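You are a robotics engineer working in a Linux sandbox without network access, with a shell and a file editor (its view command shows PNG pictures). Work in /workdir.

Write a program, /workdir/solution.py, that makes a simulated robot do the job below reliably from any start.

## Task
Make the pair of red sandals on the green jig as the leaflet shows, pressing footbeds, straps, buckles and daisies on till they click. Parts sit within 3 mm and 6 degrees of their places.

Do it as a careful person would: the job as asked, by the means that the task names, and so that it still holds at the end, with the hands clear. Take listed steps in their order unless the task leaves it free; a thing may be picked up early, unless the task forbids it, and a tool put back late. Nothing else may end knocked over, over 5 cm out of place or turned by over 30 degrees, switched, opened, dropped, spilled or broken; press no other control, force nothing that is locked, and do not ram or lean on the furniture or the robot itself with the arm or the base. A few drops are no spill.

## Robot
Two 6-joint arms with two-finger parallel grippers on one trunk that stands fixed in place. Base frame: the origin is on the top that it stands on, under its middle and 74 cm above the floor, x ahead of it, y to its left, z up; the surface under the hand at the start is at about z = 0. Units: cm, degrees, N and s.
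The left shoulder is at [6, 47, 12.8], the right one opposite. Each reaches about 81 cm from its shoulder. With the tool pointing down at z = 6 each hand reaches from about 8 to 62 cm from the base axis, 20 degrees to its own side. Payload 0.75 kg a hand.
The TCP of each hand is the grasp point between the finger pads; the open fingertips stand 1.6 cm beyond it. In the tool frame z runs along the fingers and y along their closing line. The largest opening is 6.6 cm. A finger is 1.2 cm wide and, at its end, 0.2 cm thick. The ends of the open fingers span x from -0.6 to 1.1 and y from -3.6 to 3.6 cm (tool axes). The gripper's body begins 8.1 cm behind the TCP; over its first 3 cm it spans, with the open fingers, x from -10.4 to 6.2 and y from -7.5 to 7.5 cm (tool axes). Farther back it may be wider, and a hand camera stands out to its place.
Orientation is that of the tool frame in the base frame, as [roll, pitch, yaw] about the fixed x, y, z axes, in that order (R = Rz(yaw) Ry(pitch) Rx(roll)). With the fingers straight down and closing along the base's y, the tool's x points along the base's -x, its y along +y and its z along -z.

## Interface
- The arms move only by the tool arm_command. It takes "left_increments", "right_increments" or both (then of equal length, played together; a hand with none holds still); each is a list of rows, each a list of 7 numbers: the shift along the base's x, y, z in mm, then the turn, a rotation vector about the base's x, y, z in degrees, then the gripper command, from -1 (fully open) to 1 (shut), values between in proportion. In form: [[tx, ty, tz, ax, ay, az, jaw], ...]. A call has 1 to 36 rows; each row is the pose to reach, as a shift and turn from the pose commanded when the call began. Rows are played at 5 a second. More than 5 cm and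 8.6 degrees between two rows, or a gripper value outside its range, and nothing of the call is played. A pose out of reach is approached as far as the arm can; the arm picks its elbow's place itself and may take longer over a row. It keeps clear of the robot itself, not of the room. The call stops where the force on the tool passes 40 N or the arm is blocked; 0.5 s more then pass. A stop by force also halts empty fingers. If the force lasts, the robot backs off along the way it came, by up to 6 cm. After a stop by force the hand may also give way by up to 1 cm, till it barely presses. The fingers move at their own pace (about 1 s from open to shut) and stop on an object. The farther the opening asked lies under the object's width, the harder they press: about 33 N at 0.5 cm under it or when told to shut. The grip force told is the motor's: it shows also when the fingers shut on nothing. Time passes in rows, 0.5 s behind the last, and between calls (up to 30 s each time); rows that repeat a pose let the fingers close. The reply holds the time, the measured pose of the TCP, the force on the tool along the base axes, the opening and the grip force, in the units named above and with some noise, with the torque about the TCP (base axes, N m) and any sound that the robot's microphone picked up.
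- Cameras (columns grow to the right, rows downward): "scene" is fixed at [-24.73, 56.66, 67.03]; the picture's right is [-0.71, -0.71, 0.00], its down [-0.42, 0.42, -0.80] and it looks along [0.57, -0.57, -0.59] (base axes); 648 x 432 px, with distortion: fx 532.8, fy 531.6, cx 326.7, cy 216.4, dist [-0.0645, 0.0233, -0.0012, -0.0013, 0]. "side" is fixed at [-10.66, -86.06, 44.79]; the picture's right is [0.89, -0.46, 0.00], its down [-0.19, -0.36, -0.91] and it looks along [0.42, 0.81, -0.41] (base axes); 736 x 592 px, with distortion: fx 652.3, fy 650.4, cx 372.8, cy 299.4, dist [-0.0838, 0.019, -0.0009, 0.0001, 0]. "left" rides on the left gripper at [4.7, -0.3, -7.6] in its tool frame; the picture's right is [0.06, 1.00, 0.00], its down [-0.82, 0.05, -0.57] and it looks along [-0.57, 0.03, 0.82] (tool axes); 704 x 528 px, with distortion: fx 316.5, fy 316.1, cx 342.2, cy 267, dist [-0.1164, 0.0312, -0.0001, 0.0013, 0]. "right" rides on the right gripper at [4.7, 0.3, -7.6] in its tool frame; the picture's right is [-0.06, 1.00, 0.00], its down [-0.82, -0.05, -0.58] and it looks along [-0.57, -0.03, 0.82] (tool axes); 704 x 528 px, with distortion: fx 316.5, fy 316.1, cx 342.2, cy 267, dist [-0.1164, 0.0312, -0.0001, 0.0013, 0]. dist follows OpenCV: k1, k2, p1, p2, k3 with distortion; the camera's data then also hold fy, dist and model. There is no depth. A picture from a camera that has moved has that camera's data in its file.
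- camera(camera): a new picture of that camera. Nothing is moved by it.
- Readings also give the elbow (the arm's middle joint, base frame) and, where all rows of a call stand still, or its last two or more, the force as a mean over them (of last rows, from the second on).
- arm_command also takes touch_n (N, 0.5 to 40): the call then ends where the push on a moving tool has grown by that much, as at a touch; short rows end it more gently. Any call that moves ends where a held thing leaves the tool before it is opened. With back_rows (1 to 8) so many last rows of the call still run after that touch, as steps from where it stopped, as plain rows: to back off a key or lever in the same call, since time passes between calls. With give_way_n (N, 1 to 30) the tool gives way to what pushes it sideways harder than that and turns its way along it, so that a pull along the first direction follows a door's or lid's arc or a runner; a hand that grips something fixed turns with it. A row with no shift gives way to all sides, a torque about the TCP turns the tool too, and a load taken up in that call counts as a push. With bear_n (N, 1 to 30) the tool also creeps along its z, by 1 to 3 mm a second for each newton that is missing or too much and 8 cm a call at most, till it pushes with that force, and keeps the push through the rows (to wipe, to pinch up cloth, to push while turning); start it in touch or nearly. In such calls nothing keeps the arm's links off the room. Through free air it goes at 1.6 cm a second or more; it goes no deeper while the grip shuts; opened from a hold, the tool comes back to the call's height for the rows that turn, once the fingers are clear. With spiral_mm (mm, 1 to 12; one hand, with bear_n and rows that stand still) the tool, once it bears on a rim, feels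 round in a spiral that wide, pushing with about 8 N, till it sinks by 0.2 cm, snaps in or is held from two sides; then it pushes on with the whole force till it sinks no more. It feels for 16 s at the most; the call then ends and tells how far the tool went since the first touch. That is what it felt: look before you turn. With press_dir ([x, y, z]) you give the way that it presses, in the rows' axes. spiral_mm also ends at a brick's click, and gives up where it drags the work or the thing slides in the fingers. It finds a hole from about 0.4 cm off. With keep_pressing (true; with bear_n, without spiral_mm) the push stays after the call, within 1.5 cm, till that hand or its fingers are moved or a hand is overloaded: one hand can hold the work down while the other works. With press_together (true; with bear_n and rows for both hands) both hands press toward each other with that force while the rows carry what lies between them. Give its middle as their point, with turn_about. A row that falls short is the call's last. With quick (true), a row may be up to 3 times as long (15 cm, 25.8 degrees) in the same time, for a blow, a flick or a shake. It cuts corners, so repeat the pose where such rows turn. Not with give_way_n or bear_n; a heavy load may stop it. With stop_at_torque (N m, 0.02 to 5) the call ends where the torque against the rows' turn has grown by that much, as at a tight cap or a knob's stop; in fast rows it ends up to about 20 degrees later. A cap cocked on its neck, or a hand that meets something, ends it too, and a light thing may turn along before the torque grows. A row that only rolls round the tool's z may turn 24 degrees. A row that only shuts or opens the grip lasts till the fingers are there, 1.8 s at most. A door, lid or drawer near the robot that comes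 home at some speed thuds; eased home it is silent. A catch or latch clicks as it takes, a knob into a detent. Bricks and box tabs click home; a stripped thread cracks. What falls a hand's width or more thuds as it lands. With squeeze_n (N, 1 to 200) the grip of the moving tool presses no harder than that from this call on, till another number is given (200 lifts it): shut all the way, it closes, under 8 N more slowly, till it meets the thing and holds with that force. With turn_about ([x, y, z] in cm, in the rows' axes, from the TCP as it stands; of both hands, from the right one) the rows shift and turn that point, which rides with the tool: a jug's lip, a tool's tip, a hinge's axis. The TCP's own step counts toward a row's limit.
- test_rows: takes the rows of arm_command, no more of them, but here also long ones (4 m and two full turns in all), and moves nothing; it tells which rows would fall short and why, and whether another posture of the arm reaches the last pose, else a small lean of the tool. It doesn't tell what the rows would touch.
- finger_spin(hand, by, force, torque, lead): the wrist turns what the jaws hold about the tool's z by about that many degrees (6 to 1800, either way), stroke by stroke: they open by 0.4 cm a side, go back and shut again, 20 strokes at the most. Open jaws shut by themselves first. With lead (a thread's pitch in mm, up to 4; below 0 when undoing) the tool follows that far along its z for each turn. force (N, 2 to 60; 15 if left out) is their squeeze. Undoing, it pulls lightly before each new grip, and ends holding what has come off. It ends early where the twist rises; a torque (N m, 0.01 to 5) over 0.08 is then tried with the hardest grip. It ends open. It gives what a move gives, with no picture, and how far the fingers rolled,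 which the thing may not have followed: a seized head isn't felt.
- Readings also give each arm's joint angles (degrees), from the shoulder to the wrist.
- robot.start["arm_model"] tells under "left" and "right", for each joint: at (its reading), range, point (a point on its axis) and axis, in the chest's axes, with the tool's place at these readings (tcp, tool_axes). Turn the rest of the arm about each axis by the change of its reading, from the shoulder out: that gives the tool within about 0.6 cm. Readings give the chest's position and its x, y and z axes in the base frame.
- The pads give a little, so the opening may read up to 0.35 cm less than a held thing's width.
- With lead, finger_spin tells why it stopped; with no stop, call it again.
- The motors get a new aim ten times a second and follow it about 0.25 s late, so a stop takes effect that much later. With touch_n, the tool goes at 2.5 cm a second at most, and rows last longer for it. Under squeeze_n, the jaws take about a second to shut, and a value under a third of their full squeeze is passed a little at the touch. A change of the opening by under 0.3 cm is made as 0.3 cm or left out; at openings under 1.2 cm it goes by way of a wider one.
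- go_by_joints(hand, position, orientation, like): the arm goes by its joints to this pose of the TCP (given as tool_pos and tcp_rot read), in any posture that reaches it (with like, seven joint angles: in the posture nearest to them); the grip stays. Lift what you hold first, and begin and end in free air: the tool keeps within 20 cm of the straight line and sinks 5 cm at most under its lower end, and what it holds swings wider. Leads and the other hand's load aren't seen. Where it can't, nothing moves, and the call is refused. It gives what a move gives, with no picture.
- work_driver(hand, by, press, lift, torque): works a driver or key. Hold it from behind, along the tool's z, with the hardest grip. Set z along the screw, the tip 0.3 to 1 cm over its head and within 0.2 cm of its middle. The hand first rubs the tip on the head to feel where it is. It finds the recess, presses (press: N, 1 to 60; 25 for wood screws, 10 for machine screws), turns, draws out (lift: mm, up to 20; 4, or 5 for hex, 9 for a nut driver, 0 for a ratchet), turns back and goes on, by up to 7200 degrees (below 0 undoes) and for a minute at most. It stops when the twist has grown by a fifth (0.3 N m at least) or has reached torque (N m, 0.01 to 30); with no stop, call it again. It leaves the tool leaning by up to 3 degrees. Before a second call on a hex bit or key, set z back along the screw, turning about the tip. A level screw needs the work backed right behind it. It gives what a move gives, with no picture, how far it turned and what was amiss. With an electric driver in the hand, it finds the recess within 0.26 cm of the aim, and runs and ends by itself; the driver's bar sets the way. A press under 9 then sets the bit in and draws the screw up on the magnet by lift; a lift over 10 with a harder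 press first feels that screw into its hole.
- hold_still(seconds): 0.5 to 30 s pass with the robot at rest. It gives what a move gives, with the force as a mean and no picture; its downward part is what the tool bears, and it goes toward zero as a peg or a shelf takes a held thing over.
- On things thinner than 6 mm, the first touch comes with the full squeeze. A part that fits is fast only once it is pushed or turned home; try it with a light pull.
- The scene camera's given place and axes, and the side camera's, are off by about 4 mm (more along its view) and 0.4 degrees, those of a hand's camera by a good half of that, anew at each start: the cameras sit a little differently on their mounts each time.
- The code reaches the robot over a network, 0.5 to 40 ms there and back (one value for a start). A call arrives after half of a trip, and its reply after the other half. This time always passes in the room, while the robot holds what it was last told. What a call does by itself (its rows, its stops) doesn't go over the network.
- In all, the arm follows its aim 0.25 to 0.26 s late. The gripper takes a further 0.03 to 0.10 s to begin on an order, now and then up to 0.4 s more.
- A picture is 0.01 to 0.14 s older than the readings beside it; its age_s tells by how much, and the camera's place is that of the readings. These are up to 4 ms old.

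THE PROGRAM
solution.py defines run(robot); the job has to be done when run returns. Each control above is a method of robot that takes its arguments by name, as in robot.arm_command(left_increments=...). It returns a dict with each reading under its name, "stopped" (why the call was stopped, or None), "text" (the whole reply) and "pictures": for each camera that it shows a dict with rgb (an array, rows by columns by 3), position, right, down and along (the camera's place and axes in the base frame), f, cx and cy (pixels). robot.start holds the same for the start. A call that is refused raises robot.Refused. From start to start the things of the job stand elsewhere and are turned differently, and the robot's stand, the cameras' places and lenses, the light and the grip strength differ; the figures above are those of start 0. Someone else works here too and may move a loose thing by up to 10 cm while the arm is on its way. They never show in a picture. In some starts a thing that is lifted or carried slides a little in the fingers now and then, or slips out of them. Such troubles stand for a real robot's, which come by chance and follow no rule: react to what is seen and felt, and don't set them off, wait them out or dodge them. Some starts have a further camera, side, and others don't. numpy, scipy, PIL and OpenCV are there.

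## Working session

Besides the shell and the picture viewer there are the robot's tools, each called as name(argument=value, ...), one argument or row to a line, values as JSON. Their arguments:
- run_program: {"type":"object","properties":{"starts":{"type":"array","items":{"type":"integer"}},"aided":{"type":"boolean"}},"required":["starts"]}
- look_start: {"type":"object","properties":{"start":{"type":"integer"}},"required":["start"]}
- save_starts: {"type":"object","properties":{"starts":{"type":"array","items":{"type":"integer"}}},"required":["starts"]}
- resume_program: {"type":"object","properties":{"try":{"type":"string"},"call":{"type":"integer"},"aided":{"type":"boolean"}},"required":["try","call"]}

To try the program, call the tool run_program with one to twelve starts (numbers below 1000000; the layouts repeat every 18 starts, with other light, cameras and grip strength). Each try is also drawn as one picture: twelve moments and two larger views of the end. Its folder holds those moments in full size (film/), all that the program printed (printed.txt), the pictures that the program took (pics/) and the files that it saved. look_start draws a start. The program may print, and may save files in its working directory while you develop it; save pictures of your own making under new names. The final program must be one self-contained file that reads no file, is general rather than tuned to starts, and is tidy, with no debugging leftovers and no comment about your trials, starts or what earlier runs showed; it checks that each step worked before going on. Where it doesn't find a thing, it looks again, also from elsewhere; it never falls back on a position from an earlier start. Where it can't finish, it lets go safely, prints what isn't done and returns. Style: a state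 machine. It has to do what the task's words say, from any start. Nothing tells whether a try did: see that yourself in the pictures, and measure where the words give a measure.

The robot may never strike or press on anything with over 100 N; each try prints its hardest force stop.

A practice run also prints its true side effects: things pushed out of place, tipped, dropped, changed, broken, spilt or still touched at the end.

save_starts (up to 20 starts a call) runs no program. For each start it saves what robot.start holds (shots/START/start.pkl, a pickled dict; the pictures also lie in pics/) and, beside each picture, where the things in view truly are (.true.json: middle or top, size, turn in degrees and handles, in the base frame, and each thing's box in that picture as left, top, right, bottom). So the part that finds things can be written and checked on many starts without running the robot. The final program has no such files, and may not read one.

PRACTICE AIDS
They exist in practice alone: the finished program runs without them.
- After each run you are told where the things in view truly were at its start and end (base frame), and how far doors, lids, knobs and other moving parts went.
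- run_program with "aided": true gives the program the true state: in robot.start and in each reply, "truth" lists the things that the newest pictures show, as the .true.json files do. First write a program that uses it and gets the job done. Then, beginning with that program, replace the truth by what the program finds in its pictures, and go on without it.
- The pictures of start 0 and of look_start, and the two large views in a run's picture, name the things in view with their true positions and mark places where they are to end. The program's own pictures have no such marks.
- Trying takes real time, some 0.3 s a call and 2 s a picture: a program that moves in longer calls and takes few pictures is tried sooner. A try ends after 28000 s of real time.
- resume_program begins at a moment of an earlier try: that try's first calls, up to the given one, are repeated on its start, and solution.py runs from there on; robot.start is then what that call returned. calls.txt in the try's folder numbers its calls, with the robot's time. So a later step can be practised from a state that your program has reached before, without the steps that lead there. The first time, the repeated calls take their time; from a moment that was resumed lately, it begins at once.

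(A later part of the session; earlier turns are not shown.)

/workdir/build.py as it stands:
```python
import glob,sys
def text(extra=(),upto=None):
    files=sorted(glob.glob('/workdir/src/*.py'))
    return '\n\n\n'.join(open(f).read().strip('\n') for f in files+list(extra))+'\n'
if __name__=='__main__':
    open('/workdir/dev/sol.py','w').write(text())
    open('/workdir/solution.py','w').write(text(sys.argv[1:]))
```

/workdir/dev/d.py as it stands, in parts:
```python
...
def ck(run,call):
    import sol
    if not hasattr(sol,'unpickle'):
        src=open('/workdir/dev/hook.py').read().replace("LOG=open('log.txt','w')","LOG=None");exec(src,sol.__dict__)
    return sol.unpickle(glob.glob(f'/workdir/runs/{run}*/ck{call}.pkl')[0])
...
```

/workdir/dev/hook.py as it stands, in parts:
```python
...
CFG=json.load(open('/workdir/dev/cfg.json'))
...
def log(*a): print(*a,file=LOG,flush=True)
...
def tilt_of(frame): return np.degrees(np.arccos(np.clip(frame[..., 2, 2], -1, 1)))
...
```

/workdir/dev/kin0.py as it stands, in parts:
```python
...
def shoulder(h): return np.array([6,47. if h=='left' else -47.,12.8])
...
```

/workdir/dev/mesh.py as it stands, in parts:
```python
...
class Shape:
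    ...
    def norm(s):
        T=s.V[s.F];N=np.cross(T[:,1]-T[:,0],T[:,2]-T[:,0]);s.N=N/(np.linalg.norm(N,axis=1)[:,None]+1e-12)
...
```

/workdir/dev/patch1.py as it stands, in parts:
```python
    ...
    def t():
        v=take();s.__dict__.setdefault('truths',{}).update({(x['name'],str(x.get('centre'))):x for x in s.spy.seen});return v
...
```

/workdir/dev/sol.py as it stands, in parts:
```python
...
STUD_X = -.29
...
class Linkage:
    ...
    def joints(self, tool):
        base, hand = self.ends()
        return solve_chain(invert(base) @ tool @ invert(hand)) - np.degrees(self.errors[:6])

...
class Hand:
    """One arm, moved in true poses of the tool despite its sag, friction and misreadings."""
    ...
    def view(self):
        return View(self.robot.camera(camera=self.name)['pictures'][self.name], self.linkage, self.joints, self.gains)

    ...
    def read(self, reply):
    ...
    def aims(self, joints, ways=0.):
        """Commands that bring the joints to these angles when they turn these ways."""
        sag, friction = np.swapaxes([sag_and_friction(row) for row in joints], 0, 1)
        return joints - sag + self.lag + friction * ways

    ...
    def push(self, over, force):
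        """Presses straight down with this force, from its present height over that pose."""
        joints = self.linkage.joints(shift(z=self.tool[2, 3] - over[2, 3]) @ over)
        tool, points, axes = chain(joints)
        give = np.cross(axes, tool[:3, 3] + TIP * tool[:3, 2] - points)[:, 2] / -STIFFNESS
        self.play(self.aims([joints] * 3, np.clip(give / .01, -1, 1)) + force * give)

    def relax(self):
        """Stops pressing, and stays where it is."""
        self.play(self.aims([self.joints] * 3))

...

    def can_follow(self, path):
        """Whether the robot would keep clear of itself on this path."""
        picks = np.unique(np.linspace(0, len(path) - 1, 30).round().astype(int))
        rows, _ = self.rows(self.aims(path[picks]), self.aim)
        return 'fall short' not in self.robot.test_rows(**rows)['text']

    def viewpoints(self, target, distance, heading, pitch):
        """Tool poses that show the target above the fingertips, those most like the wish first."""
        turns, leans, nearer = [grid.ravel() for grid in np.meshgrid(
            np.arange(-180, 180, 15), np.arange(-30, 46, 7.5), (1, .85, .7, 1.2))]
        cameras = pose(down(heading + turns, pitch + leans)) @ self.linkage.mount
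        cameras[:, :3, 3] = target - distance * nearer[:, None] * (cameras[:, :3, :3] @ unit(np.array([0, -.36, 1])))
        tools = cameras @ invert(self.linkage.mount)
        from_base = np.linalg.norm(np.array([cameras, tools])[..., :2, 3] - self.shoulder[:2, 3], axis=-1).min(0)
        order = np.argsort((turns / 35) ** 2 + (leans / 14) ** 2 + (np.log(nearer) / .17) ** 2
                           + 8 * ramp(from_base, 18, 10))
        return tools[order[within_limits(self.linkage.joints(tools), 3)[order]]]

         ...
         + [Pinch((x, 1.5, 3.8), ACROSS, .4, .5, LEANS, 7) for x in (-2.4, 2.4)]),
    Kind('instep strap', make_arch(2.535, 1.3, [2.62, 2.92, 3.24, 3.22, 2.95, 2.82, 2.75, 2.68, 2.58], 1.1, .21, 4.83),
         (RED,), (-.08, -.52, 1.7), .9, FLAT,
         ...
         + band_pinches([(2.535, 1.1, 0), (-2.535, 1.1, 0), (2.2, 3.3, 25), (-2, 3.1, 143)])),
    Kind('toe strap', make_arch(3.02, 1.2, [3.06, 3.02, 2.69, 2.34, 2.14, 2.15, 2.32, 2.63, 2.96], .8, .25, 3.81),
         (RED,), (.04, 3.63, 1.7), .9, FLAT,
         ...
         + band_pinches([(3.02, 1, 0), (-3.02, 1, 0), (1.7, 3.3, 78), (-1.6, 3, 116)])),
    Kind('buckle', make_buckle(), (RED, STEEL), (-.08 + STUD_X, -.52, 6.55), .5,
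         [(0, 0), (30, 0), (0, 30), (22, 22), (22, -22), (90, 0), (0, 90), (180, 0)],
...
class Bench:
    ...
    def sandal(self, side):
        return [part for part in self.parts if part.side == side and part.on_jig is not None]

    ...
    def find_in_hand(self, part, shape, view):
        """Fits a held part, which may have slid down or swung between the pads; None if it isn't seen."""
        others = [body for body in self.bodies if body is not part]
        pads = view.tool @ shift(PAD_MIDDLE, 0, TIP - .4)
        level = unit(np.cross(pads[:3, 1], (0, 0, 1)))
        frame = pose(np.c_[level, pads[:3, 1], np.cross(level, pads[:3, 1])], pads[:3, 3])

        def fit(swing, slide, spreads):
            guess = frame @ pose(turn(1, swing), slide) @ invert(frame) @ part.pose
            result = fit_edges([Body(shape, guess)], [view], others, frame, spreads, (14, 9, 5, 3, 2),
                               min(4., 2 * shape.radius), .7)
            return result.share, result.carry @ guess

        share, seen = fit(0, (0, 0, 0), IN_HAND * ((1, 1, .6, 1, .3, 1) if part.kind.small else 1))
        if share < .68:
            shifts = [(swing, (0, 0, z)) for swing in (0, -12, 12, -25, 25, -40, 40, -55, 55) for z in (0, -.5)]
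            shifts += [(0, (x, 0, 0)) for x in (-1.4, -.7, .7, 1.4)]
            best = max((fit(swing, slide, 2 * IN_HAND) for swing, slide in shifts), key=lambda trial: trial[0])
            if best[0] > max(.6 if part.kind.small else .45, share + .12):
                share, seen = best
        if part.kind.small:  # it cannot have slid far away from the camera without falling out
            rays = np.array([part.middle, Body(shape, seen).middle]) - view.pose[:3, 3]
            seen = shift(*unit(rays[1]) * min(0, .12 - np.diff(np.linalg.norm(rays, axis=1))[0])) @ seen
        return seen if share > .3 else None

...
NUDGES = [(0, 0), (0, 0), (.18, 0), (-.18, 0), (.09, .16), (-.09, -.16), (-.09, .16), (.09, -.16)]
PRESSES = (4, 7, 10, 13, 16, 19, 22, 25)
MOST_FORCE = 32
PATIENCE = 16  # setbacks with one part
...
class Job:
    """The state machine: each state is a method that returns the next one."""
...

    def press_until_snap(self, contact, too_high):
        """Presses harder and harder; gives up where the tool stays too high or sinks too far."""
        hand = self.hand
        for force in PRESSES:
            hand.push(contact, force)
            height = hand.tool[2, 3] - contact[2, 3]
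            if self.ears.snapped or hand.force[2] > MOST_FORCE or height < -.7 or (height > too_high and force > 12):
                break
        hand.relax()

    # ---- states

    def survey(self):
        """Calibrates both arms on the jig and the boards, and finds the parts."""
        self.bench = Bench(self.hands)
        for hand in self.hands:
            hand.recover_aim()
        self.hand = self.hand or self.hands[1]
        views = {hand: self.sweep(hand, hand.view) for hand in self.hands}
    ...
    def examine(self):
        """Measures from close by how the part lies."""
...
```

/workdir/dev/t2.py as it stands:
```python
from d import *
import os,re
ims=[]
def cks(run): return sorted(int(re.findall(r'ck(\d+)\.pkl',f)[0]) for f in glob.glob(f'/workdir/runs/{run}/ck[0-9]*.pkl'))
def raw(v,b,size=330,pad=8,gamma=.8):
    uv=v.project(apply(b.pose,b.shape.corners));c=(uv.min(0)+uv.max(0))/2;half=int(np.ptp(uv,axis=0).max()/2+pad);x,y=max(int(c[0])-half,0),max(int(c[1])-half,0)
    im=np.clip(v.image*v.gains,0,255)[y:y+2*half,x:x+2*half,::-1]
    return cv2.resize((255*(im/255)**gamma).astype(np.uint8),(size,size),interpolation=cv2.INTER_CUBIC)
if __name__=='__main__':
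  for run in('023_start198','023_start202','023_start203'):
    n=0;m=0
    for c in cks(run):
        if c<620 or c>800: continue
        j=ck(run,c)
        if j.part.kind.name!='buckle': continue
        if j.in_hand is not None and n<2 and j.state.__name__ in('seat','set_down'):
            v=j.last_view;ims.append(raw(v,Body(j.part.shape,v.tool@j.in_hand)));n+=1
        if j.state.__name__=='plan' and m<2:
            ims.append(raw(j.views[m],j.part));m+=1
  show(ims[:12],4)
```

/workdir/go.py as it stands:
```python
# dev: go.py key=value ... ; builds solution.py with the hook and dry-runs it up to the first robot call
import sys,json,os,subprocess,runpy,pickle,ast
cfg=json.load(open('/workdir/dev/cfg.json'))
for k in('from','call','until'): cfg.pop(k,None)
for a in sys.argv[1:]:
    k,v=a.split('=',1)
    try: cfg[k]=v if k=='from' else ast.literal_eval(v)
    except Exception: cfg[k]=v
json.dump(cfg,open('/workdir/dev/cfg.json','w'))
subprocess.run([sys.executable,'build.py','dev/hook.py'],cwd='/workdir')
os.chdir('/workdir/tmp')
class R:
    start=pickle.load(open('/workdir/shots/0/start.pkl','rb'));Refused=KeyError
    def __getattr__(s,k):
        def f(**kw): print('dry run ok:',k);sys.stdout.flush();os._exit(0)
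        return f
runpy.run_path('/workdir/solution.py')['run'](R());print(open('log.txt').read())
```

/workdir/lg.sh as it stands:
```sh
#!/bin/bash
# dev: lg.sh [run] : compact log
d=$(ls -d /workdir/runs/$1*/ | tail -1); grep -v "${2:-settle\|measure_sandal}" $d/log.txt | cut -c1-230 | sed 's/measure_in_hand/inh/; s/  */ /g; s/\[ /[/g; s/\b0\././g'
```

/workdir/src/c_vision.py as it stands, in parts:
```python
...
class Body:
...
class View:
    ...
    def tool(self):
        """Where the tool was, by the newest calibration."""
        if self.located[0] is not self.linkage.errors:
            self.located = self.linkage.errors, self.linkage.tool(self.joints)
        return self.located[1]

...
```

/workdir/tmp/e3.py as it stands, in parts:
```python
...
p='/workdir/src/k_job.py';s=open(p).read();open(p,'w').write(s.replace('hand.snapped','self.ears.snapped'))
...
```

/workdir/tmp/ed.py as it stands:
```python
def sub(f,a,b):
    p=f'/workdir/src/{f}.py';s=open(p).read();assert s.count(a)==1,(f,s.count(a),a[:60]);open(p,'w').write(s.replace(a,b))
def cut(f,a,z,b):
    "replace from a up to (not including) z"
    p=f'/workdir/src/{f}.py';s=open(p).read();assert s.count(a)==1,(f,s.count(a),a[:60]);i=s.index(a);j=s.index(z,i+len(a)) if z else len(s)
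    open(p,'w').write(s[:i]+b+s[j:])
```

```bash
cd /workdir; ls runs/042_start406 | grep -E "ck(8|9|10)[0-9][0-9]" | tr '\n' ' '; cat >> dev/patch1.py <<'E'
def pus2(s,contact,high,f=Job.press_until_snap):
    if CFG.get('aimcheck') and s.part.kind.small: pass
    f(s,contact,high)
def settle2(h,goal,*a,f=Hand.settle):
    f(h,goal,*a);j=JOB
    if CFG.get('aimcheck') and not a and j.part.kind.small:
        v=h.view();j.aimview=v;me=Body(j.part.shape,h.tool@j.in_hand).middle
        strap=[p for p in j.bench.sandal(j.part.side) if p.kind.name==('toe strap' if j.part.kind.name=='daisy' else 'instep strap')][0]
        def near(name,m): return min((t for t in j.spy.seen if name in t['name'] and 'centre' in t),key=lambda t:np.linalg.norm(m-t['centre']))
        a,b=near(j.part.kind.name,me),near(strap.kind.name,strap.middle)
        log('   aim err',np.subtract(a['centre'],b['centre'])-(me-strap.middle),'tilt',a['tilt'],b['tilt'],'part',me-a['centre'],'strap',strap.middle-b['centre'])
Hand.settle=settle2
E
python go.py from=042_start406 call=795 aimcheck=1
```

```text
ck1023.pkl ck1030.pkl ck1042.pkl ck1046.pkl ck1058.pkl ck803.pkl ck814.pkl ck817.pkl ck841.pkl ck849.pkl ck865.pkl ck868.pkl ck890.pkl ck897.pkl ck915.pkl ck919.pkl ck935.pkl ck938.pkl ck954.pkl ck957.pkl ck973.pkl ck976.pkl ck996.pkl ck999.pkl dry run ok: test_rows
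```

resume_program(
  try="042_start406",
  call=795,
  aided=true,
)

```text
start 406: the program ran to its end; ended at 1283 s after 43 calls; force stops 0; side effects: none; picture: runs/043_start406/film.png
truly, at the start (base frame, cm): sandal jig middle [30.4, 5.0, 1.3], turned -90.0 degrees; left child outsole middle [35.2, 24.0, 2.3], turned -90.0 degrees; right child outsole middle [35.2, -14.0, 2.3], turned -90.0 degrees; left child footbed middle [35.2, 33.7, 2.4], turned -90.0 degrees; heel strap middle [21.2, 24.0, 3.1], turned -90.0 degrees; left instep strap middle [21.9, 35.2, 1.9], turned 157.0 degrees; buckle middle [39.5, 41.4, 1.2], turned 91.0 degrees; left toe strap middle [24.4, 46.1, 1.4], turned 104.0 degrees; daisy button middle [43.0, 44.0, 1.3], turned -93.0 degrees; right child footbed middle [35.2, -23.7, 2.4], turned -90.0 degrees; heel strap middle [20.1, -13.5, 3.1], turned -70.0 degrees; right instep strap middle [21.5, -22.5, 3.4], turned -90.0 degrees; buckle middle [28.1, -35.9, 0.9], turned 81.0 degrees; right toe strap middle [15.1, -29.3, 0.9], turned 84.0 degrees; daisy button middle [41.6, -32.0, 1.3], turned -39.0 degrees; right sandal board middle [31.0, -22.5, 0.8], turned -90.0 degrees
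truly, at the end (base frame, cm): sandal jig middle [30.4, 5.0, 1.3], turned -90.0 degrees; left child outsole middle [30.8, 10.5, 2.6], turned -89.0 degrees; right child outsole middle [30.7, -0.6, 2.6], turned -90.0 degrees; left child footbed middle [30.8, 10.5, 3.7], turned -90.0 degrees; heel strap middle [24.6, 10.5, 5.7], turned -89.0 degrees; left instep strap middle [30.2, 10.6, 6.1], turned -90.0 degrees; buckle middle [30.2, 10.9, 8.7], turned -91.0 degrees; left toe strap middle [34.3, 10.5, 5.6], turned -90.0 degrees; daisy button middle [34.3, 10.8, 7.7], turned 45.0 degrees; right child footbed middle [30.7, -0.6, 3.7], turned -90.0 degrees; heel strap middle [24.6, -0.6, 5.7], turned -89.0 degrees; right instep strap middle [30.2, -0.6, 6.1], turned -89.0 degrees; buckle middle [30.2, -0.9, 8.7], turned -89.0 degrees; right toe strap middle [34.3, -0.5, 5.5], turned -89.0 degrees; daisy button middle [34.3, -0.8, 7.7], turned 4.0 degrees; left sandal board middle [31.0, 32.5, 0.8], turned -90.0 degrees
Both sandals are made.
```

```bash
cd /workdir && ls runs | tail -1; ./lg.sh $(ls runs | tail -1) | cut -c1-170 | head -50
```

```text
043_start406
[795] examine right daisy
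 examine .86 f0.90 true [41.9, -31.9, 1.3] y-39.0 t0 me [42.26 -32.29 1.2 ] y-84 t0
 choose_step right w1.9 tilt 22>23 True
 measure_load .81 [-.02 -.01 -.01 -.17 -.14 -.29] o1.79
 measure_load .74 [-.02 -.01 -.01 -.07 -.19 -.47] o1.79
 measure_load .76 [-.02 -.01 -.02 -.18 -.14 -.21] o1.79
 aim err [-.02 .07 .12] tilt 1 0 part [.56 -.34 .01] strap [.53 -.27 .13]
 push [-.05 . .43] 4:9/.35 7:13/.31 10:16/.04 13:21/-.05 [-.03 -.27] SNAP
 inspect .96 [.11 -.1 -.1 -.93 -1.4 3. ] sandal [.17 -.05 .65] true [34.3, -.8, 7.7] y4.0 t0 me [34.86 -1.09 7.76] y-45 t0
end 838 1283.2 cpu 6 MB 207 missing []
```

```bash
cd /workdir; grep -h "SNAP" runs/0[34]*/log.txt | python -c "
import sys,re,numpy as np
d=[np.hypot(*map(float,re.findall(r'\[([^\]]*)\] SNAP',l)[0].split())) for l in sys.stdin if '] SNAP' in l];print(len(d),np.percentile(d,[50,90,99,100]))"
cd tmp && cat > e55.py <<'E'
from ed import *
cut('k_job',"    def press_until_snap(self, contact, too_high):","    # ---- states",'''    def press_until_snap(self, contact, too_high):
        """Presses harder and harder; gives up where the tool stays too high, sinks too far or slides off."""
        hand = self.hand
        for force in SMALL_PRESSES if self.part.kind.small else PRESSES:
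            hand.push(contact, force)
            *aside, height = hand.tool[:3, 3] - contact[:3, 3]
            astray = np.hypot(*aside) > .55 or height < -.3 or (height > too_high and force > 12)
            if self.ears.snapped or astray or hand.force[2] > MOST_FORCE:
                break
        hand.relax()

''')
sub('k_job',"PRESSES = (4, 7, 10, 13, 16, 19, 22, 25)\n","SMALL_PRESSES, PRESSES = range(4, 17, 3), range(4, 26, 3)\n")
sub('h_parts',"(-.08 + STUD_X, -.52, 6.55), .5,","(-.08 + STUD_X, -.52, 6.55), .8,")
sub('i_bench',"return seen if share > .3 else None","return seen if share > (.45 if part.kind.small else .3) else None")
E
python e55.py; cd ..; grep -n "lead_in" src/*.py | cut -c1-150; python go.py aimcheck=0
```

```text
361 [0.0781025  0.16552945 0.32133083 0.46173586]
src/f_hand.py:98:        lead_in = np.linspace(solve_chain(before), aims[0], int(max(distance / 4, angle / 7)) + 2)[1:-1]
src/f_hand.py:99:        aims = np.vstack([lead_in, aims])
src/h_parts.py:41:    lead_in: float  # how far above its seat it first meets the sandal
src/k_job.py:185:            self.press_until_snap(shift(z=seat[2, 3] - part.pose[2, 3]) @ hand.tool, .6 * part.kind.lead_in)
src/k_job.py:348:        hover = shift(z=part.kind.lead_in + .45)
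src/k_job.py:364:            self.press_until_snap(contact, .6 * part.kind.lead_in)
dry run ok: go_by_joints
```

```bash
cd /workdir; python - <<'E'
import glob,re,collections,numpy as np
S=collections.defaultdict(list)
for f in sorted(glob.glob('runs/0[34]*/log.txt')):
    if int(f[5:8])<32: continue
    for l in open(f):
        m=re.match(r'\[\d+\] examine (\w+) (.*)',l)
        if m: kind=m[2].strip()
        m=re.match(r'\s+measure_load ([\d.]+)(?:/([\d.]+))?',l)
        if m:
            a=float(m[1]);b=float(m[2] or 0);S[kind].append(b if b>max(.6,a+.12) else a)
for k,v in S.items(): print(k,len(v),np.percentile(v,[0,2,10,50]).round(2))
E
```

```text
outsole 203 [0.77 0.8  0.87 0.94]
footbed 239 [0.11 0.39 0.47 0.7 ]
heel strap 180 [0.79 0.88 0.91 0.96]
instep strap 216 [0.61 0.67 0.72 0.78]
toe strap 316 [0.59 0.72 0.79 0.86]
buckle 174 [0.86 0.9  0.94 0.96]
daisy 227 [0.35 0.38 0.65 0.77]
```

run_program(
  starts=[414,415,416,417,418,419,420,421],
  aided=true,
)

```text
start 414: the program ran to its end; ended at 1342 s after 863 calls; force stops 0; side effects: none; picture: runs/044_start414/film.png
truly, at the start (base frame, cm): sandal jig middle [35.4, -5.0, 1.3], turned -90.0 degrees; left child outsole middle [40.2, 14.0, 2.3], turned -90.0 degrees; right child outsole middle [40.2, -24.0, 2.3], turned -90.0 degrees; left child footbed middle [42.2, 24.4, 2.4], turned -78.0 degrees; heel strap middle [25.3, 15.4, 3.1], turned 5.0 degrees; left instep strap middle [27.1, 23.7, 1.9], turned 22.0 degrees; buckle middle [23.2, 10.1, 1.2], turned -27.0 degrees; left toe strap middle [28.6, 35.8, 1.3], turned -175.0 degrees; daisy button middle [40.9, 34.6, 1.3], turned -117.0 degrees; right child footbed middle [40.2, -33.7, 2.4], turned -90.0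 degrees; heel strap middle [26.7, -24.7, 3.1], turned 87.0 degrees; right instep strap middle [25.0, -33.0, 1.9], turned 18.0 degrees; buckle middle [45.9, -42.1, 1.2], turned -173.0 degrees; right toe strap middle [21.4, -43.9, 1.3], turned -116.0 degrees; daisy button middle [34.8, -43.0, 1.3], turned 73.0 degrees; right sandal board middle [36.0, -32.5, 0.8], turned -90.0 degrees
truly, at the end (base frame, cm): sandal jig middle [35.4, -5.0, 1.3], turned -90.0 degrees; left child outsole middle [35.8, 0.5, 2.6], turned -89.0 degrees; right child outsole middle [35.6, -10.5, 2.6], turned -91.0 degrees; left child footbed middle [35.8, 0.5, 3.7], turned -89.0 degrees; heel strap middle [29.7, 0.4, 5.7], turned -89.0 degrees; left instep strap middle [35.2, 0.5, 6.1], turned -89.0 degrees; buckle middle [35.2, 0.8, 8.7], turned -89.0 degrees; left toe strap middle [39.4, 0.5, 5.6], turned -90.0 degrees; daisy button middle [39.3, 0.8, 7.7], turned -134.0 degrees; right child footbed middle [35.6, -10.5, 3.7], turned -91.0 degrees; heel strap middle [29.5, -10.5, 5.7], turned -90.0 degrees; right instep strap middle [35.1, -10.6, 6.1], turned -90.0 degrees; buckle middle [35.1, -10.9, 8.7], turned 91.0 degrees; right toe strap middle [39.2, -10.5, 5.5], turned -90.0 degrees; daisy button middle [39.2, -10.8, 7.7], turned 91.0 degrees; right sandal board middle [35.8, -32.5, 0.8], turned -90.0 degrees
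Both sandals are made.

start 415: the program ran to its end; ended at 1459 s after 956 calls; force stops 0; side effects: none; picture: runs/044_start415/film.png
truly, at the start (base frame, cm): sandal jig middle [35.4, 0.0, 1.3], turned -90.0 degrees; left child outsole middle [39.9, 20.1, 2.3], turned -90.0 degrees; right child outsole middle [40.2, -19.0, 2.3], turned -90.0 degrees; left child footbed middle [39.9, 29.8, 2.4], turned -90.0 degrees; heel strap middle [25.9, 20.1, 3.1], turned -90.0 degrees; left instep strap middle [26.7, 29.0, 1.9], turned -123.0 degrees; buckle middle [33.2, 38.1, 1.2], turned -90.0 degrees; left toe strap middle [39.7, 37.6, 1.6], turned 83.0 degrees; daisy button middle [22.5, 39.2, 1.3], turned 175.0 degrees; right child footbed middle [37.4, -32.0, 2.3], turned -44.0 degrees; heel strap middle [26.2, -19.0, 3.1], turned -90.0 degrees; right instep strap middle [26.5, -27.5, 3.4], turned -90.0 degrees; right toe strap middle [13.7, -29.3, 0.8], turned 45.0 degrees; daisy button middle [48.2, -38.3, 1.3], turned -48.0 degrees; right sandal board middle [36.0, -27.5, 0.8], turned -90.0 degrees; left sandal board middle [35.7, 28.6, 0.8], turned -90.0 degrees
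truly, at the end (base frame, cm): sandal jig middle [35.4, 0.0, 1.3], turned -90.0 degrees; left child outsole middle [35.7, 5.6, 2.6], turned -90.0 degrees; right child outsole middle [35.6, -5.5, 2.6], turned -91.0 degrees; left child footbed middle [35.7, 5.6, 3.7], turned -90.0 degrees; heel strap middle [29.6, 5.6, 5.7], turned -90.0 degrees; left instep strap middle [35.2, 5.7, 6.1], turned -91.0 degrees; buckle middle [35.2, 6.0, 8.7], turned 88.0 degrees; left toe strap middle [39.3, 5.5, 5.6], turned -91.0 degrees; daisy button middle [39.3, 5.8, 7.7], turned -91.0 degrees; right child footbed middle [35.6, -5.5, 3.7], turned -91.0 degrees; heel strap middle [29.5, -5.5, 5.7], turned -91.0 degrees; right instep strap middle [35.1, -5.6, 6.1], turned -91.0 degrees; buckle middle [35.1, -5.9, 8.7], turned 91.0 degrees; right toe strap middle [39.2, -5.5, 5.5], turned -90.0 degrees; daisy button middle [39.2, -5.8, 7.7], turned 134.0 degrees; left sandal board middle [35.9, 28.8, 0.8], turned -91.0 degrees
left outsole: it does not sit in its place
left toe strap: it has shifted in the fingers
Both sandals are made.

start 416: the program ran to its end; ended at 1357 s after 870 calls; force stops 0; side effects: none; picture: runs/044_start416/film.png
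truly, at the start (base frame, cm): sandal jig middle [30.4, 5.0, 1.3], turned -90.0 degrees; left child outsole middle [35.2, 24.0, 2.3], turned -90.0 degrees; right child outsole middle [35.2, -14.0, 2.3], turned -90.0 degrees; left child footbed middle [35.2, 33.7, 2.4], turned -90.0 degrees; heel strap middle [21.5, 23.7, 3.1], turned 107.0 degrees; left instep strap middle [20.6, 29.4, 1.9], turned -19.0 degrees; buckle middle [18.7, 37.8, 1.2], turned -94.0 degrees; left toe strap middle [22.0, 46.1, 1.3], turned -132.0 degrees; daisy button middle [33.2, 43.2, 1.3], turned 102.0 degrees; right child footbed middle [35.2, -23.7, 2.4], turned -90.0 degrees; heel strap middle [19.4, -12.1, 3.1], turned -171.0 degrees; right instep strap middle [21.9, -19.5, 1.9], turned 91.0 degrees; buckle middle [39.7, -35.3, 1.1], turned 56.0 degrees; right toe strap middle [0.4, -24.3, 0.8], turned -89.0 degrees; daisy button middle [44.0, -31.1, 1.3], turned -107.0 degrees; sandal leaflet middle [56.5, 5.0, 13.3], turned -90.0 degrees
truly, at the end (base frame, cm): sandal jig middle [30.4, 5.0, 1.3], turned -90.0 degrees; left child outsole middle [30.7, 10.5, 2.6], turned -89.0 degrees; right child outsole middle [30.7, -0.5, 2.6], turned -91.0 degrees; left child footbed middle [30.7, 10.5, 3.7], turned -89.0 degrees; heel strap middle [24.6, 10.5, 5.7], turned -89.0 degrees; left instep strap middle [30.1, 10.6, 6.1], turned -89.0 degrees; buckle middle [30.1, 10.9, 8.7], turned 92.0 degrees; left toe strap middle [34.3, 10.5, 5.6], turned -89.0 degrees; daisy button middle [34.2, 10.8, 7.7], turned 44.0 degrees; right child footbed middle [30.7, -0.5, 3.7], turned -90.0 degrees; heel strap middle [24.5, -0.5, 5.7], turned -90.0 degrees; right instep strap middle [30.1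, -0.6, 6.1], turned -90.0 degrees; buckle middle [30.1, -0.9, 8.7], turned -89.0 degrees; right toe strap middle [34.2, -0.5, 5.5], turned -90.0 degrees; daisy button middle [34.2, -0.8, 7.7], turned 45.0 degrees; left sandal board middle [31.0, 32.5, 0.8], turned -90.0 degrees
left buckle: out of reach
left buckle: out of reach
left buckle: out of reach
Both sandals are made.

start 417: the program ran to its end; ended at 1297 s after 831 calls; force stops 0; side effects: none; picture: runs/044_start417/film.png
truly, at the start (base frame, cm): sandal jig middle [30.4, 5.0, 1.3], turned -90.0 degrees; left child outsole middle [35.2, 24.0, 2.3], turned -90.0 degrees; right child outsole middle [35.2, -14.0, 2.3], turned -90.0 degrees; left child footbed middle [35.2, 33.7, 2.4], turned -90.0 degrees; heel strap middle [22.5, 20.7, 2.9], turned -107.0 degrees; left instep strap middle [21.3, 36.9, 1.9], turned 25.0 degrees; buckle middle [42.2, 43.0, 1.2], turned 65.0 degrees; left toe strap middle [22.2, 45.9, 1.3], turned -106.0 degrees; daisy button middle [38.2, 42.6, 1.3], turned -96.0 degrees; right child footbed middle [35.2, -23.7, 2.4], turned -90.0 degrees; heel strap middle [20.8, -11.3, 3.1], turned -119.0 degrees; right instep strap middle [21.5, -22.5, 3.4], turned -90.0 degrees; buckle middle [42.8, -32.3, 1.2], turned 129.0 degrees; right toe strap middle [8.6, -32.9, 0.8], turned -167.0 degrees; daisy button middle [29.0, -31.2, 1.3], turned 36.0 degrees; right sandal board middle [31.0, -22.5, 0.8], turned -90.0 degrees
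truly, at the end (base frame, cm): sandal jig middle [30.4, 5.0, 1.3], turned -90.0 degrees; left child outsole middle [30.6, 10.5, 2.6], turned -89.0 degrees; right child outsole middle [30.8, -0.4, 2.6], turned -91.0 degrees; left child footbed middle [30.6, 10.5, 3.7], turned -89.0 degrees; heel strap middle [24.5, 10.4, 5.7], turned -88.0 degrees; left instep strap middle [30.1, 10.6, 6.1], turned -89.0 degrees; buckle middle [30.1, 10.9, 8.7], turned -90.0 degrees; left toe strap middle [34.2, 10.6, 5.6], turned -89.0 degrees; daisy button middle [34.2, 10.9, 7.7], turned 45.0 degrees; right child footbed middle [30.8, -0.4, 3.7], turned -91.0 degrees; heel strap middle [24.7, -0.3, 5.7], turned -91.0 degrees; right instep strap middle [30.3, -0.5, 6.1], turned -91.0 degrees; buckle middle [30.3, -0.8, 8.7], turned 90.0 degrees; right toe strap middle [34.4, -0.4, 5.5], turned -91.0 degrees; daisy button middle [34.4, -0.7, 7.7], turned 180.0 degrees; left sandal board middle [31.1, 32.5, 0.8], turned -90.0 degrees
left toe strap: it has shifted in the fingers
Both sandals are made.

start 418: the program ran to its end; ended at 1293 s after 856 calls; force stops 0; side effects: none; picture: runs/044_start418/film.png
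truly, at the start (base frame, cm): sandal jig middle [35.4, 0.0, 1.3], turned -90.0 degrees; left child outsole middle [40.2, 19.0, 2.3], turned -90.0 degrees; right child outsole middle [40.2, -19.0, 2.3], turned -90.0 degrees; left child footbed middle [40.2, 28.7, 2.4], turned -90.0 degrees; heel strap middle [24.1, 16.9, 3.1], turned -15.0 degrees; left instep strap middle [27.3, 26.6, 1.9], turned -113.0 degrees; buckle middle [22.2, 35.2, 1.2], turned -163.0 degrees; left toe strap middle [33.2, 36.6, 1.6], turned -62.0 degrees; daisy button middle [47.6, 37.5, 1.3], turned 75.0 degrees; right child footbed middle [40.2, -28.7, 2.4], turned -90.0 degrees; heel strap middle [26.2, -19.0, 3.1], turned -90.0 degrees; right instep strap middle [26.8, -27.3, 1.9], turned -41.0 degrees; buckle middle [42.5, -35.7, 1.2], turned 130.0 degrees; right toe strap middle [17.5, -35.3, 0.8], turned 65.0 degrees; daisy button middle [38.4, -40.7, 0.9], turned -178.0 degrees; right sandal board middle [36.0, -27.5, 0.8], turned -90.0 degrees
truly, at the end (base frame, cm): sandal jig middle [35.4, 0.0, 1.3], turned -90.0 degrees; left child outsole middle [35.7, 5.5, 2.6], turned -90.0 degrees; right child outsole middle [35.6, -5.5, 2.6], turned -91.0 degrees; left child footbed middle [35.7, 5.5, 3.7], turned -90.0 degrees; heel strap middle [29.6, 5.6, 5.7], turned -90.0 degrees; left instep strap middle [35.2, 5.6, 6.1], turned -90.0 degrees; buckle middle [35.2, 5.9, 8.7], turned -92.0 degrees; left toe strap middle [39.3, 5.5, 5.6], turned -90.0 degrees; daisy button middle [39.3, 5.8, 7.7], turned 45.0 degrees; right child footbed middle [35.6, -5.5, 3.7], turned -91.0 degrees; heel strap middle [29.5, -5.5, 5.7], turned -91.0 degrees; right instep strap middle [35.1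, -5.6, 6.1], turned -91.0 degrees; buckle middle [35.1, -5.9, 8.7], turned 91.0 degrees; right toe strap middle [39.2, -5.5, 5.5], turned -91.0 degrees; daisy button middle [39.2, -5.8, 7.7], turned 44.0 degrees; right sandal board middle [36.0, -27.5, 0.8], turned -90.0 degrees
Both sandals are made.

start 419: the program ran to its end; ended at 1313 s after 847 calls; force stops 0; side effects: none; picture: runs/044_start419/film.png
truly, at the start (base frame, cm): sandal jig middle [30.4, 5.0, 1.3], turned -90.0 degrees; left child outsole middle [35.2, 24.0, 2.3], turned -90.0 degrees; right child outsole middle [35.2, -14.0, 2.3], turned -90.0 degrees; left child footbed middle [36.3, 36.2, 2.4], turned -112.0 degrees; heel strap middle [21.1, 22.8, 3.1], turned 141.0 degrees; left instep strap middle [21.5, 32.5, 3.4], turned -90.0 degrees; buckle middle [28.6, 43.6, 1.2], turned -130.0 degrees; left toe strap middle [24.4, 46.3, 1.4], turned 100.0 degrees; daisy button middle [33.6, 44.8, 1.3], turned -136.0 degrees; right child footbed middle [35.2, -23.7, 2.4], turned -90.0 degrees; heel strap middle [21.2, -14.0, 3.1], turned -90.0 degrees; right instep strap middle [21.0, -25.4, 1.9], turned 15.0 degrees; buckle middle [41.2, -33.6, 1.2], turned -140.0 degrees; right toe strap middle [7.3, -25.6, 0.8], turned 58.0 degrees; daisy button middle [29.7, -31.0, 1.3], turned -118.0 degrees; left sandal board middle [31.0, 32.5, 0.8], turned -90.0 degrees
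truly, at the end (base frame, cm): sandal jig middle [30.4, 5.0, 1.3], turned -90.0 degrees; left child outsole middle [30.7, 10.6, 2.6], turned -90.0 degrees; right child outsole middle [30.7, -0.4, 2.6], turned -90.0 degrees; left child footbed middle [30.7, 10.6, 3.7], turned -90.0 degrees; heel strap middle [24.6, 10.6, 5.7], turned -90.0 degrees; left instep strap middle [30.2, 10.7, 6.1], turned -90.0 degrees; buckle middle [30.2, 11.0, 8.7], turned -91.0 degrees; left toe strap middle [34.3, 10.5, 5.6], turned -90.0 degrees; daisy button middle [34.3, 10.8, 7.7], turned -45.0 degrees; right child footbed middle [30.7, -0.4, 3.7], turned -90.0 degrees; heel strap middle [24.6, -0.4, 5.7], turned -90.0 degrees; right instep strap middle [30.2, -0.5, 6.1], turned -90.0 degrees; buckle middle [30.2, -0.8, 8.7], turned 91.0 degrees; right toe strap middle [34.3, -0.4, 5.5], turned -90.0 degrees; daisy button middle [34.3, -0.7, 7.7], turned 45.0 degrees; left sandal board middle [31.0, 32.5, 0.8], turned -90.0 degrees
right buckle: it has been moved
right buckle: it is not where it was
Both sandals are made.

start 420: the program ran to its end; ended at 1406 s after 939 calls; force stops 0; side effects: none; picture: runs/044_start420/film.png
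truly, at the start (base frame, cm): sandal jig middle [35.4, -5.0, 1.3], turned -90.0 degrees; left child outsole middle [40.0, 12.1, 2.3], turned -93.0 degrees; right child outsole middle [40.2, -24.0, 2.3], turned -90.0 degrees; left child footbed middle [39.2, 24.6, 2.4], turned -92.0 degrees; heel strap middle [24.9, 15.5, 3.1], turned -92.0 degrees; left instep strap middle [27.2, 24.0, 1.9], turned -112.0 degrees; buckle middle [47.0, 31.1, 1.2], turned 27.0 degrees; left toe strap middle [25.8, 32.8, 2.9], turned -92.0 degrees; daisy button middle [47.1, 36.1, 1.0], turned -29.0 degrees; right child footbed middle [39.0, -33.0, 2.4], turned 101.0 degrees; heel strap middle [26.2, -24.0, 3.1], turned -90.0 degrees; right instep strap middle [25.0, -32.2, 1.9], turned -56.0 degrees; buckle middle [33.5, -42.0, 1.2], turned -90.0 degrees; right toe strap middle [20.1, -41.9, 1.3], turned 178.0 degrees; daisy button middle [48.9, -44.0, 1.3], turned -103.0 degrees; right sandal board middle [36.0, -32.5, 0.8], turned -90.0 degrees
truly, at the end (base frame, cm): sandal jig middle [35.4, -5.0, 1.3], turned -90.0 degrees; left child outsole middle [35.6, 0.5, 2.6], turned -89.0 degrees; right child outsole middle [35.6, -10.5, 2.6], turned -91.0 degrees; left child footbed middle [35.6, 0.5, 3.7], turned -89.0 degrees; heel strap middle [29.5, 0.5, 5.7], turned -89.0 degrees; left instep strap middle [35.1, 0.6, 6.1], turned -89.0 degrees; buckle middle [35.1, 0.9, 8.7], turned -90.0 degrees; left toe strap middle [39.2, 0.5, 5.6], turned -90.0 degrees; daisy button middle [39.2, 0.8, 7.7], turned 89.0 degrees; right child footbed middle [35.6, -10.5, 3.7], turned -91.0 degrees; heel strap middle [29.5, -10.4, 5.7], turned -91.0 degrees; right instep strap middle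 [35.1, -10.6, 6.1], turned -91.0 degrees; buckle middle [35.1, -10.9, 8.7], turned 90.0 degrees; right toe strap middle [39.2, -10.5, 5.5], turned -91.0 degrees; daisy button middle [39.2, -10.8, 7.7], turned -45.0 degrees; right sandal board middle [36.0, -32.5, 0.8], turned -90.0 degrees
left buckle: it has been moved
left buckle: it is not where it was
Both sandals are made.

start 421: the program ran to its end; ended at 1400 s after 902 calls; force stops 0; side effects: none; picture: runs/044_start421/film.png
truly, at the start (base frame, cm): sandal jig middle [35.4, 0.0, 1.3], turned -90.0 degrees; left child outsole middle [40.2, 17.9, 2.3], turned -89.0 degrees; right child outsole middle [40.2, -19.0, 2.3], turned -90.0 degrees; left child footbed middle [40.0, 27.6, 2.4], turned -89.0 degrees; heel strap middle [26.2, 17.6, 3.1], turned -89.0 degrees; left instep strap middle [25.9, 24.7, 1.9], turned 53.0 degrees; buckle middle [43.7, 34.2, 1.2], turned 134.0 degrees; left toe strap middle [22.3, 34.3, 1.5], turned 172.0 degrees; daisy button middle [40.7, 39.7, 0.9], turned 14.0 degrees; right child footbed middle [40.2, -28.7, 2.4], turned -90.0 degrees; heel strap middle [23.3, -16.7, 2.7], turned 66.0 degrees; right instep strap middle [26.5, -27.5, 3.4], turned -90.0 degrees; buckle middle [41.1, -36.1, 1.2], turned 19.0 degrees; right toe strap middle [16.8, -32.4, 0.8], turned 76.0 degrees; daisy button middle [51.2, -35.6, 1.0], turned 85.0 degrees; right sandal board middle [36.0, -27.5, 0.8], turned -90.0 degrees
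truly, at the end (base frame, cm): sandal jig middle [35.4, 0.0, 1.3], turned -90.0 degrees; left child outsole middle [35.7, 5.5, 2.6], turned -89.0 degrees; right child outsole middle [35.6, -5.5, 2.6], turned -91.0 degrees; left child footbed middle [35.7, 5.5, 3.7], turned -89.0 degrees; heel strap middle [29.6, 5.5, 5.7], turned -89.0 degrees; left instep strap middle [35.2, 5.6, 6.1], turned -89.0 degrees; buckle middle [35.2, 5.9, 8.7], turned -89.0 degrees; left toe strap middle [39.3, 5.5, 5.6], turned -89.0 degrees; daisy button middle [39.3, 5.8, 7.7], turned 135.0 degrees; right child footbed middle [35.6, -5.5, 3.7], turned -91.0 degrees; heel strap middle [29.5, -5.5, 5.7], turned -91.0 degrees; right instep strap middle [35.1, -5.6, 6.1], turned -90.0 degrees; buckle middle [35.1, -5.9, 8.7], turned -89.0 degrees; right toe strap middle [39.2, -5.5, 5.5], turned -90.0 degrees; daisy button middle [39.2, -5.8, 7.7], turned -136.0 degrees; right sandal board middle [36.1, -27.5, 0.8], turned -90.0 degrees
left buckle: it is not where it was
right daisy: no free way
right daisy: no place for it as it is held
Both sandals are made.
```

```bash
cd /workdir; ./lg.sh 044_start416 | grep -A14 -m1 "examine left buckle" | cut -c1-150; ./lg.sh 044_start421 | grep -A22 -m1 "examine right daisy" | cut -c1-150;  ./lg.sh 044_start415 | sed -n 2,18p | cut -c1-150; cat src/e_room.py
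```

```text
[676] examine left buckle
!! [681] examine left buckle: Blocked out of reach
[683] examine left buckle
!! [685] examine left buckle: Blocked out of reach
[687] examine left buckle
!! [693] examine left buckle: Blocked out of reach
[695] examine left buckle
 examine .95 f0.88 true [18.7, 37.8, 1.2] y-94.0 t0 me [19.09 37.83 1.21] y85 t0
 choose_step left w2.4 tilt 15>15 True
 measure_load .96 [.06 .02 -.2 .78 -.02 -.2 ] o2.31
 measure_load .93 [.09 -.02 . -.65 -1.46 .12] o2.31
 measure_load .85 [.09 -.01 -.07 -.29 .72 .26] o2.31
 push [.12 -.03 .54] 4:9/.52 7:12/.50 10:16/.41 [.13 .1 ] SNAP
 inspect .82 [-.04 .01 -.03 .53 -.31 1.53] sandal [-.14 -.11 .02] true [30.1, 10.9, 8.7] y91.0 t0 me [30.24 10.81 8.72] y-90 t0
[737] examine right buckle
[817] examine right daisy
 examine .73 f0.85 true [51.2, -35.6, 1.0] y85.0 t90 me [51.08 -35.95 .93] y82 t90
 choose_step right w1.9 tilt 22>22 [13.71 -18.66 1.02]
!! [827] approach right daisy: Blocked no free way
[828] examine right daisy
 examine .84 f0.83 true [51.2, -35.6, 1.0] y85.0 t90 me [51.05 -35.87 .96] y83 t89
 choose_step right w1.9 tilt 11>24 [33. -32.55 1.82]
 measure_load .64/.78 [.36 -.11 -.51 -3.85 -.1 1.62] o1.79
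 choose_step False
!! [852] carry right daisy: Setback no place for it as it is held
[858] examine right daisy
 examine .91 f0.96 true [33.1, -32.9, 1.8] y86.0 t90 me [32.93 -33.13 1.74] y85 t90
 choose_step right w1.9 tilt 46>45 True
 measure_load .71 [.03 -.03 -.23 -.6 .54 .51] o1.79
 measure_load .86 [.06 -.08 -.21 -1.9 -1.02 2.1 ] o1.79
 measure_load .87 [.07 -.07 -.22 -1.77 -1.17 1.73] o1.79
 push [.09 .03 .4 ] 4:10/.08 [.01 -.09] SNAP
 inspect .89 [.04 .06 -.04 .43 -.87 -1.28] sandal [.11 -.12 -.43] true [39.2, -5.8, 7.7] y-136.0 t0 me [39.23 -6.06 7.76] y-136 t0
end 902 1400.3 cpu 217 MB 406 missing []
[78] examine left outsole
 examine .96 f1.00 true [39.9, 20.1, 2.3] y-90.0 t0 me [38.92 20.79 2.29] y-90 t0
 choose_step left w5.6 tilt 0>0 True
 measure_load .95 [-.05 -.03 .03 -.53 -.32 .01] o5.56
 measure_load .94 [-.03 -.01 .04 -. -.26 .08] o5.56
 measure_load .94 [-.03 -.03 .03 -.6 -.35 .04] o5.56
 push [.07 -.06 -.02] 2:6/-.06
!! [118] inspect left outsole: Setback it does not sit in its place
[118] examine left outsole
 examine .98 f1.00 true [35.9, 5.4, 2.8] y-89.0 t4 me [35.11 6.03 2.84] y-89 t5
 choose_step left w5.6 tilt 5>0 True
 measure_load .91 [. .02 .39 -.31 -.12 -.28] o5.62
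 measure_load .95 [-.01 .02 .4 -.27 -.11 -.29] o5.62
 measure_load .96 [-.01 .02 .39 -.28 -.14 -.29] o5.62
 push [.06 .03 -.06] 2:6/-.12
 inspect .98 [. .04 -.03 -.18 -.17 -.25] sandal [-. .04 -.26] true [35.7, 5.4, 2.6] y-90.0 t0 me [35.04 6.08 2.53] y-90 t0
[159] examine right outsole
# ---------------------------------------------------------------- free space

BASE_RADIUS, BASE_TOP, POLE_RADIUS = 10.5, 8., 5.
LEAFLET_GAP, LEAFLET_HALF_WIDTH, LEAFLET_SLOPE, LEAFLET_TOP = 15., 22., 2., 30.


@functools.lru_cache(maxsize=None)
def gripper_points(opening):
    """Points on the gripper in tool axes, and the level of clearance that each needs."""
    sections = np.array(FINGER)
    depths = np.r_[np.linspace(1.6, -.8, 9), np.linspace(-1.4, -6.2, 8)]
    rings = finger_rings(np.c_[depths, np.array([np.interp(depths, sections[:, 0], column)
                                                 for column in sections.T[1:]]).T], opening)
    rings = np.concatenate([rings, (2 * rings + rings[:, [1, 0, 3, 2]]) / 3], 1).reshape(-1, 3)
    fingers = np.vstack([rings, rings * [1, -1, 1]])
    rim = oblong(8.3, 7.5, 1.5, 2) + (-2.1, 0)
    rim = np.vstack([rim + share * (np.roll(rim, 1, 0) - rim) for share in np.arange(8) / 8])
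    wrist = 4.5 * turn(2, np.arange(12) * 30)[:, :2, 0]
    body = np.vstack([raised(rim, -8.1), raised(rim[::3] / 2, -8.1), raised(rim[::2], -11.5),
                      *[raised(wrist, z) for z in (-16, -20, -24)]])
    return np.vstack([fingers, body]), np.r_[np.digitize(-fingers[:, 2], [0, 3]), np.full(len(body), 3)]


class Room:
    """Height maps of what stands on the table, grown by margins from narrow to wide."""

    CELL, CORNER, SIZE = .15, np.array([-15., -66.]), (580, 880)
    MARGINS = (1, 2, 3, 5, 8, 12)  # cells

    def __init__(self, bodies, bases, leaflet, floor=0):
        x, y = np.ogrid[:self.SIZE[0], :self.SIZE[1]]
        x, y = (x + .5) * self.CELL + self.CORNER[0], (y + .5) * self.CELL + self.CORNER[1]
        heights = np.clip((x - leaflet[0]) * LEAFLET_SLOPE, 0, LEAFLET_TOP) * (abs(y - leaflet[1]) < LEAFLET_HALF_WIDTH)
        heights[np.hypot(x, y) < POLE_RADIUS] = 200
        for base in bases:
            heights[np.hypot(x - base[0], y - base[1]) < BASE_RADIUS] = BASE_TOP
        heights = np.maximum(heights, floor).astype(np.float32)
        for body in bodies:
            dots = apply(body.pose, body.shape.dots(self.CELL / 1.4)[0])
            np.maximum.at(heights.ravel(), self.cells(dots), dots[:, 2].astype(np.float32))
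        maps = []
        for margin in range(1, self.MARGINS[-1] + 1):
            heights = cv2.dilate(heights, cv2.getStructuringElement(
                cv2.MORPH_RECT if margin % 3 == 2 else cv2.MORPH_CROSS, (3, 3)))
            if margin in self.MARGINS:
                maps.append(heights.ravel() + np.float32(.6 * margin * self.CELL))
        self.maps = np.array(maps)

    def cells(self, points):
        row, column = [np.clip(((points[..., k] - self.CORNER[k]) / self.CELL).astype(np.int32), 0, self.SIZE[k] - 1)
                       for k in (0, 1)]
        return row * self.SIZE[1] + column

    def ground(self, points, level=0):
        """Height of the highest thing under and round the points."""
        return self.maps[level, self.cells(points)] - .6 * self.MARGINS[level] * self.CELL

    def roominess(self, poses, points, levels, sink=0.):
        """0 where the points collide at these poses, up to 3 where they have plenty of room."""
        world = apply(poses.astype(np.float32), points.astype(np.float32))
        cells, z = self.cells(world), world[..., 2] - np.reshape(sink, (-1, 1))
        return sum((z > self.maps[np.minimum(levels + extra, len(self.maps) - 1), cells]).all(-1).astype(int)
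                   for extra in range(3))
```

```bash
cd /workdir; cat > dev/t40.py <<'E'
from t2 import *
for run,cs in(('044_start416',(681,685,693)),('032_start218',None)):
  cs=cs or [int(x) for x in re.findall(r'!! \[(\d+)\] examine[^\n]*out of reach',open(f'/workdir/runs/{run}/log.txt').read())]
  for c in cs:
    j=ck(run,f'fail{c}');h=j.hand
    print(run,c,h.joints,np.array(h.posture),h.tool[:3,3],(h.tool@h.linkage.mount)[:3,3],180-tilt_of(h.tool))
j=ck('044_start416','676');h=j.hands[0];p=j.part.middle
ahead=np.degrees(np.arctan2(*(p-h.shoulder[:3,3])[1::-1]))
for a in(0,25,-25,50):
  for hd in(55,-55):
    T=h.viewpoints(p,14+j.part.shape.radius,ahead+hd+a,12)[0];print(a,hd,h.linkage.joints(T),T[:3,3])
E
cd dev; python t40.py; sed -n 676,696p ../runs/044_start416/calls.txt | tr '\n' ';'
```

```text
044_start416 681 [ -51.32  -30.25  147.17   10.93   67.87 -103.93] [ 51.3 -30.2   0.  147.2 -10.9  67.8 103.8] [18.62 36.69  8.62] [14.92 32.   15.15] 11.866943657587115
044_start416 685 [ -50.81  -29.33  145.93   10.35   69.88 -111.33] [ 50.8 -29.3   0.  146.  -10.3  69.8 111.3] [18.59 36.77  8.94] [15.62 31.57 15.45] 12.010639374782073
044_start416 693 [-38.57 -32.19 147.42   2.8   66.05 -77.87] [ 38.5 -32.2   0.  147.5  -2.7  66.   77.7] [19.28 37.51  8.72] [15.54 34.1  15.99] 4.274577299841752
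032_start218 696 [-38.01 -31.91 147.2    2.98  66.55 -87.19] [ 38.1 -31.9   0.  147.3  -3.   66.5  87.2] [19.36 37.73  8.72] [16.27 33.55 15.94] 4.319345416790412
032_start218 700 [ -47.47  -30.41  145.98    8.83   69.94 -106.97] [ 47.4 -30.3   0.  146.   -8.8  69.9 106.9] [18.78 37.24  9.1 ] [15.97 32.02 15.74] 10.335231201206085
032_start218 708 [-38.55 -32.29 147.28   3.16  66.4  -77.79] [ 38.4 -32.3   0.  147.3  -3.1  66.3  77.7] [19.32 37.63  8.79] [15.56 34.01 16.  ] 4.506722329247964
0 55 [ -51.29  -30.57  147.88   11.03   67.77 -103.86] [18.44 36.99  8.39]
0 -55 [-15.92 -31.09 148.23 -14.14  67.9  112.53] [19.46 38.8   8.39]
25 55 [ -50.35  -28.6   146.63   10.32   68.76 -112.59] [18.6  36.9   8.39]
25 -55 [-15.55 -33.23 149.49 -14.54  66.86 103.08] [19.29 38.86  8.39]
-25 55 [-51.78 -32.69 149.15  11.45  66.72 -94.56] [18.3  37.11  8.39]
-25 -55 [-16.74 -29.08 146.96 -13.43  68.88 121.37] [19.62 38.71  8.39]
50 55 [ -53.36  -18.1   140.67   11.4    74.61 -141.  ] [18.96 35.89  8.2 ]
50 -55 [-35.51 -18.96 139.72  -0.64  71.95   7.08] [20.32 36.63  8.25]
676 1055.7 s camera;677 1056.2 s test_rows;678 1060.5 s arm_command;679 1060.6 s test_rows;680 1060.7 s test_rows;681 1064.2 s arm_command;682 1066.5 s arm_command;683 1067.2 s go_by_joints;684 1067.3 s test_rows;685 1068.4 s arm_command;686 1070.6 s arm_command;687 1071.3 s go_by_joints;688 1071.5 s test_rows;689 1071.5 s test_rows;690 1071.6 s test_rows;691 1071.6 s test_rows;692 1071.6 s test_rows;693 1074.4 s arm_command;694 1076.5 s arm_command;695 1077.3 s go_by_joints;696 1077.4 s test_rows;
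```

```bash
cd /workdir/tmp && cat > e56.py <<'E'
from ed import *
cut('f_hand',"    def can_follow(self, path):","    def viewpoints",'''    def can_follow(self, path):
        """Whether the robot would keep clear of itself on this path, even if its elbow ends a little more bent."""
        picks = np.unique(np.linspace(0, len(path) - 1, 30).round().astype(int))
        rows, _ = self.rows(self.aims(np.vstack([path[picks], path[-1] + (0, 0, 1.5, 0, 0, 0)])), self.aim)
        return 'fall short' not in self.robot.test_rows(**rows)['text']

''')
E
python e56.py; cd ..; python go.py from=044_start416 call=676 until='right buckle'
```

```text
dry run ok: test_rows
```

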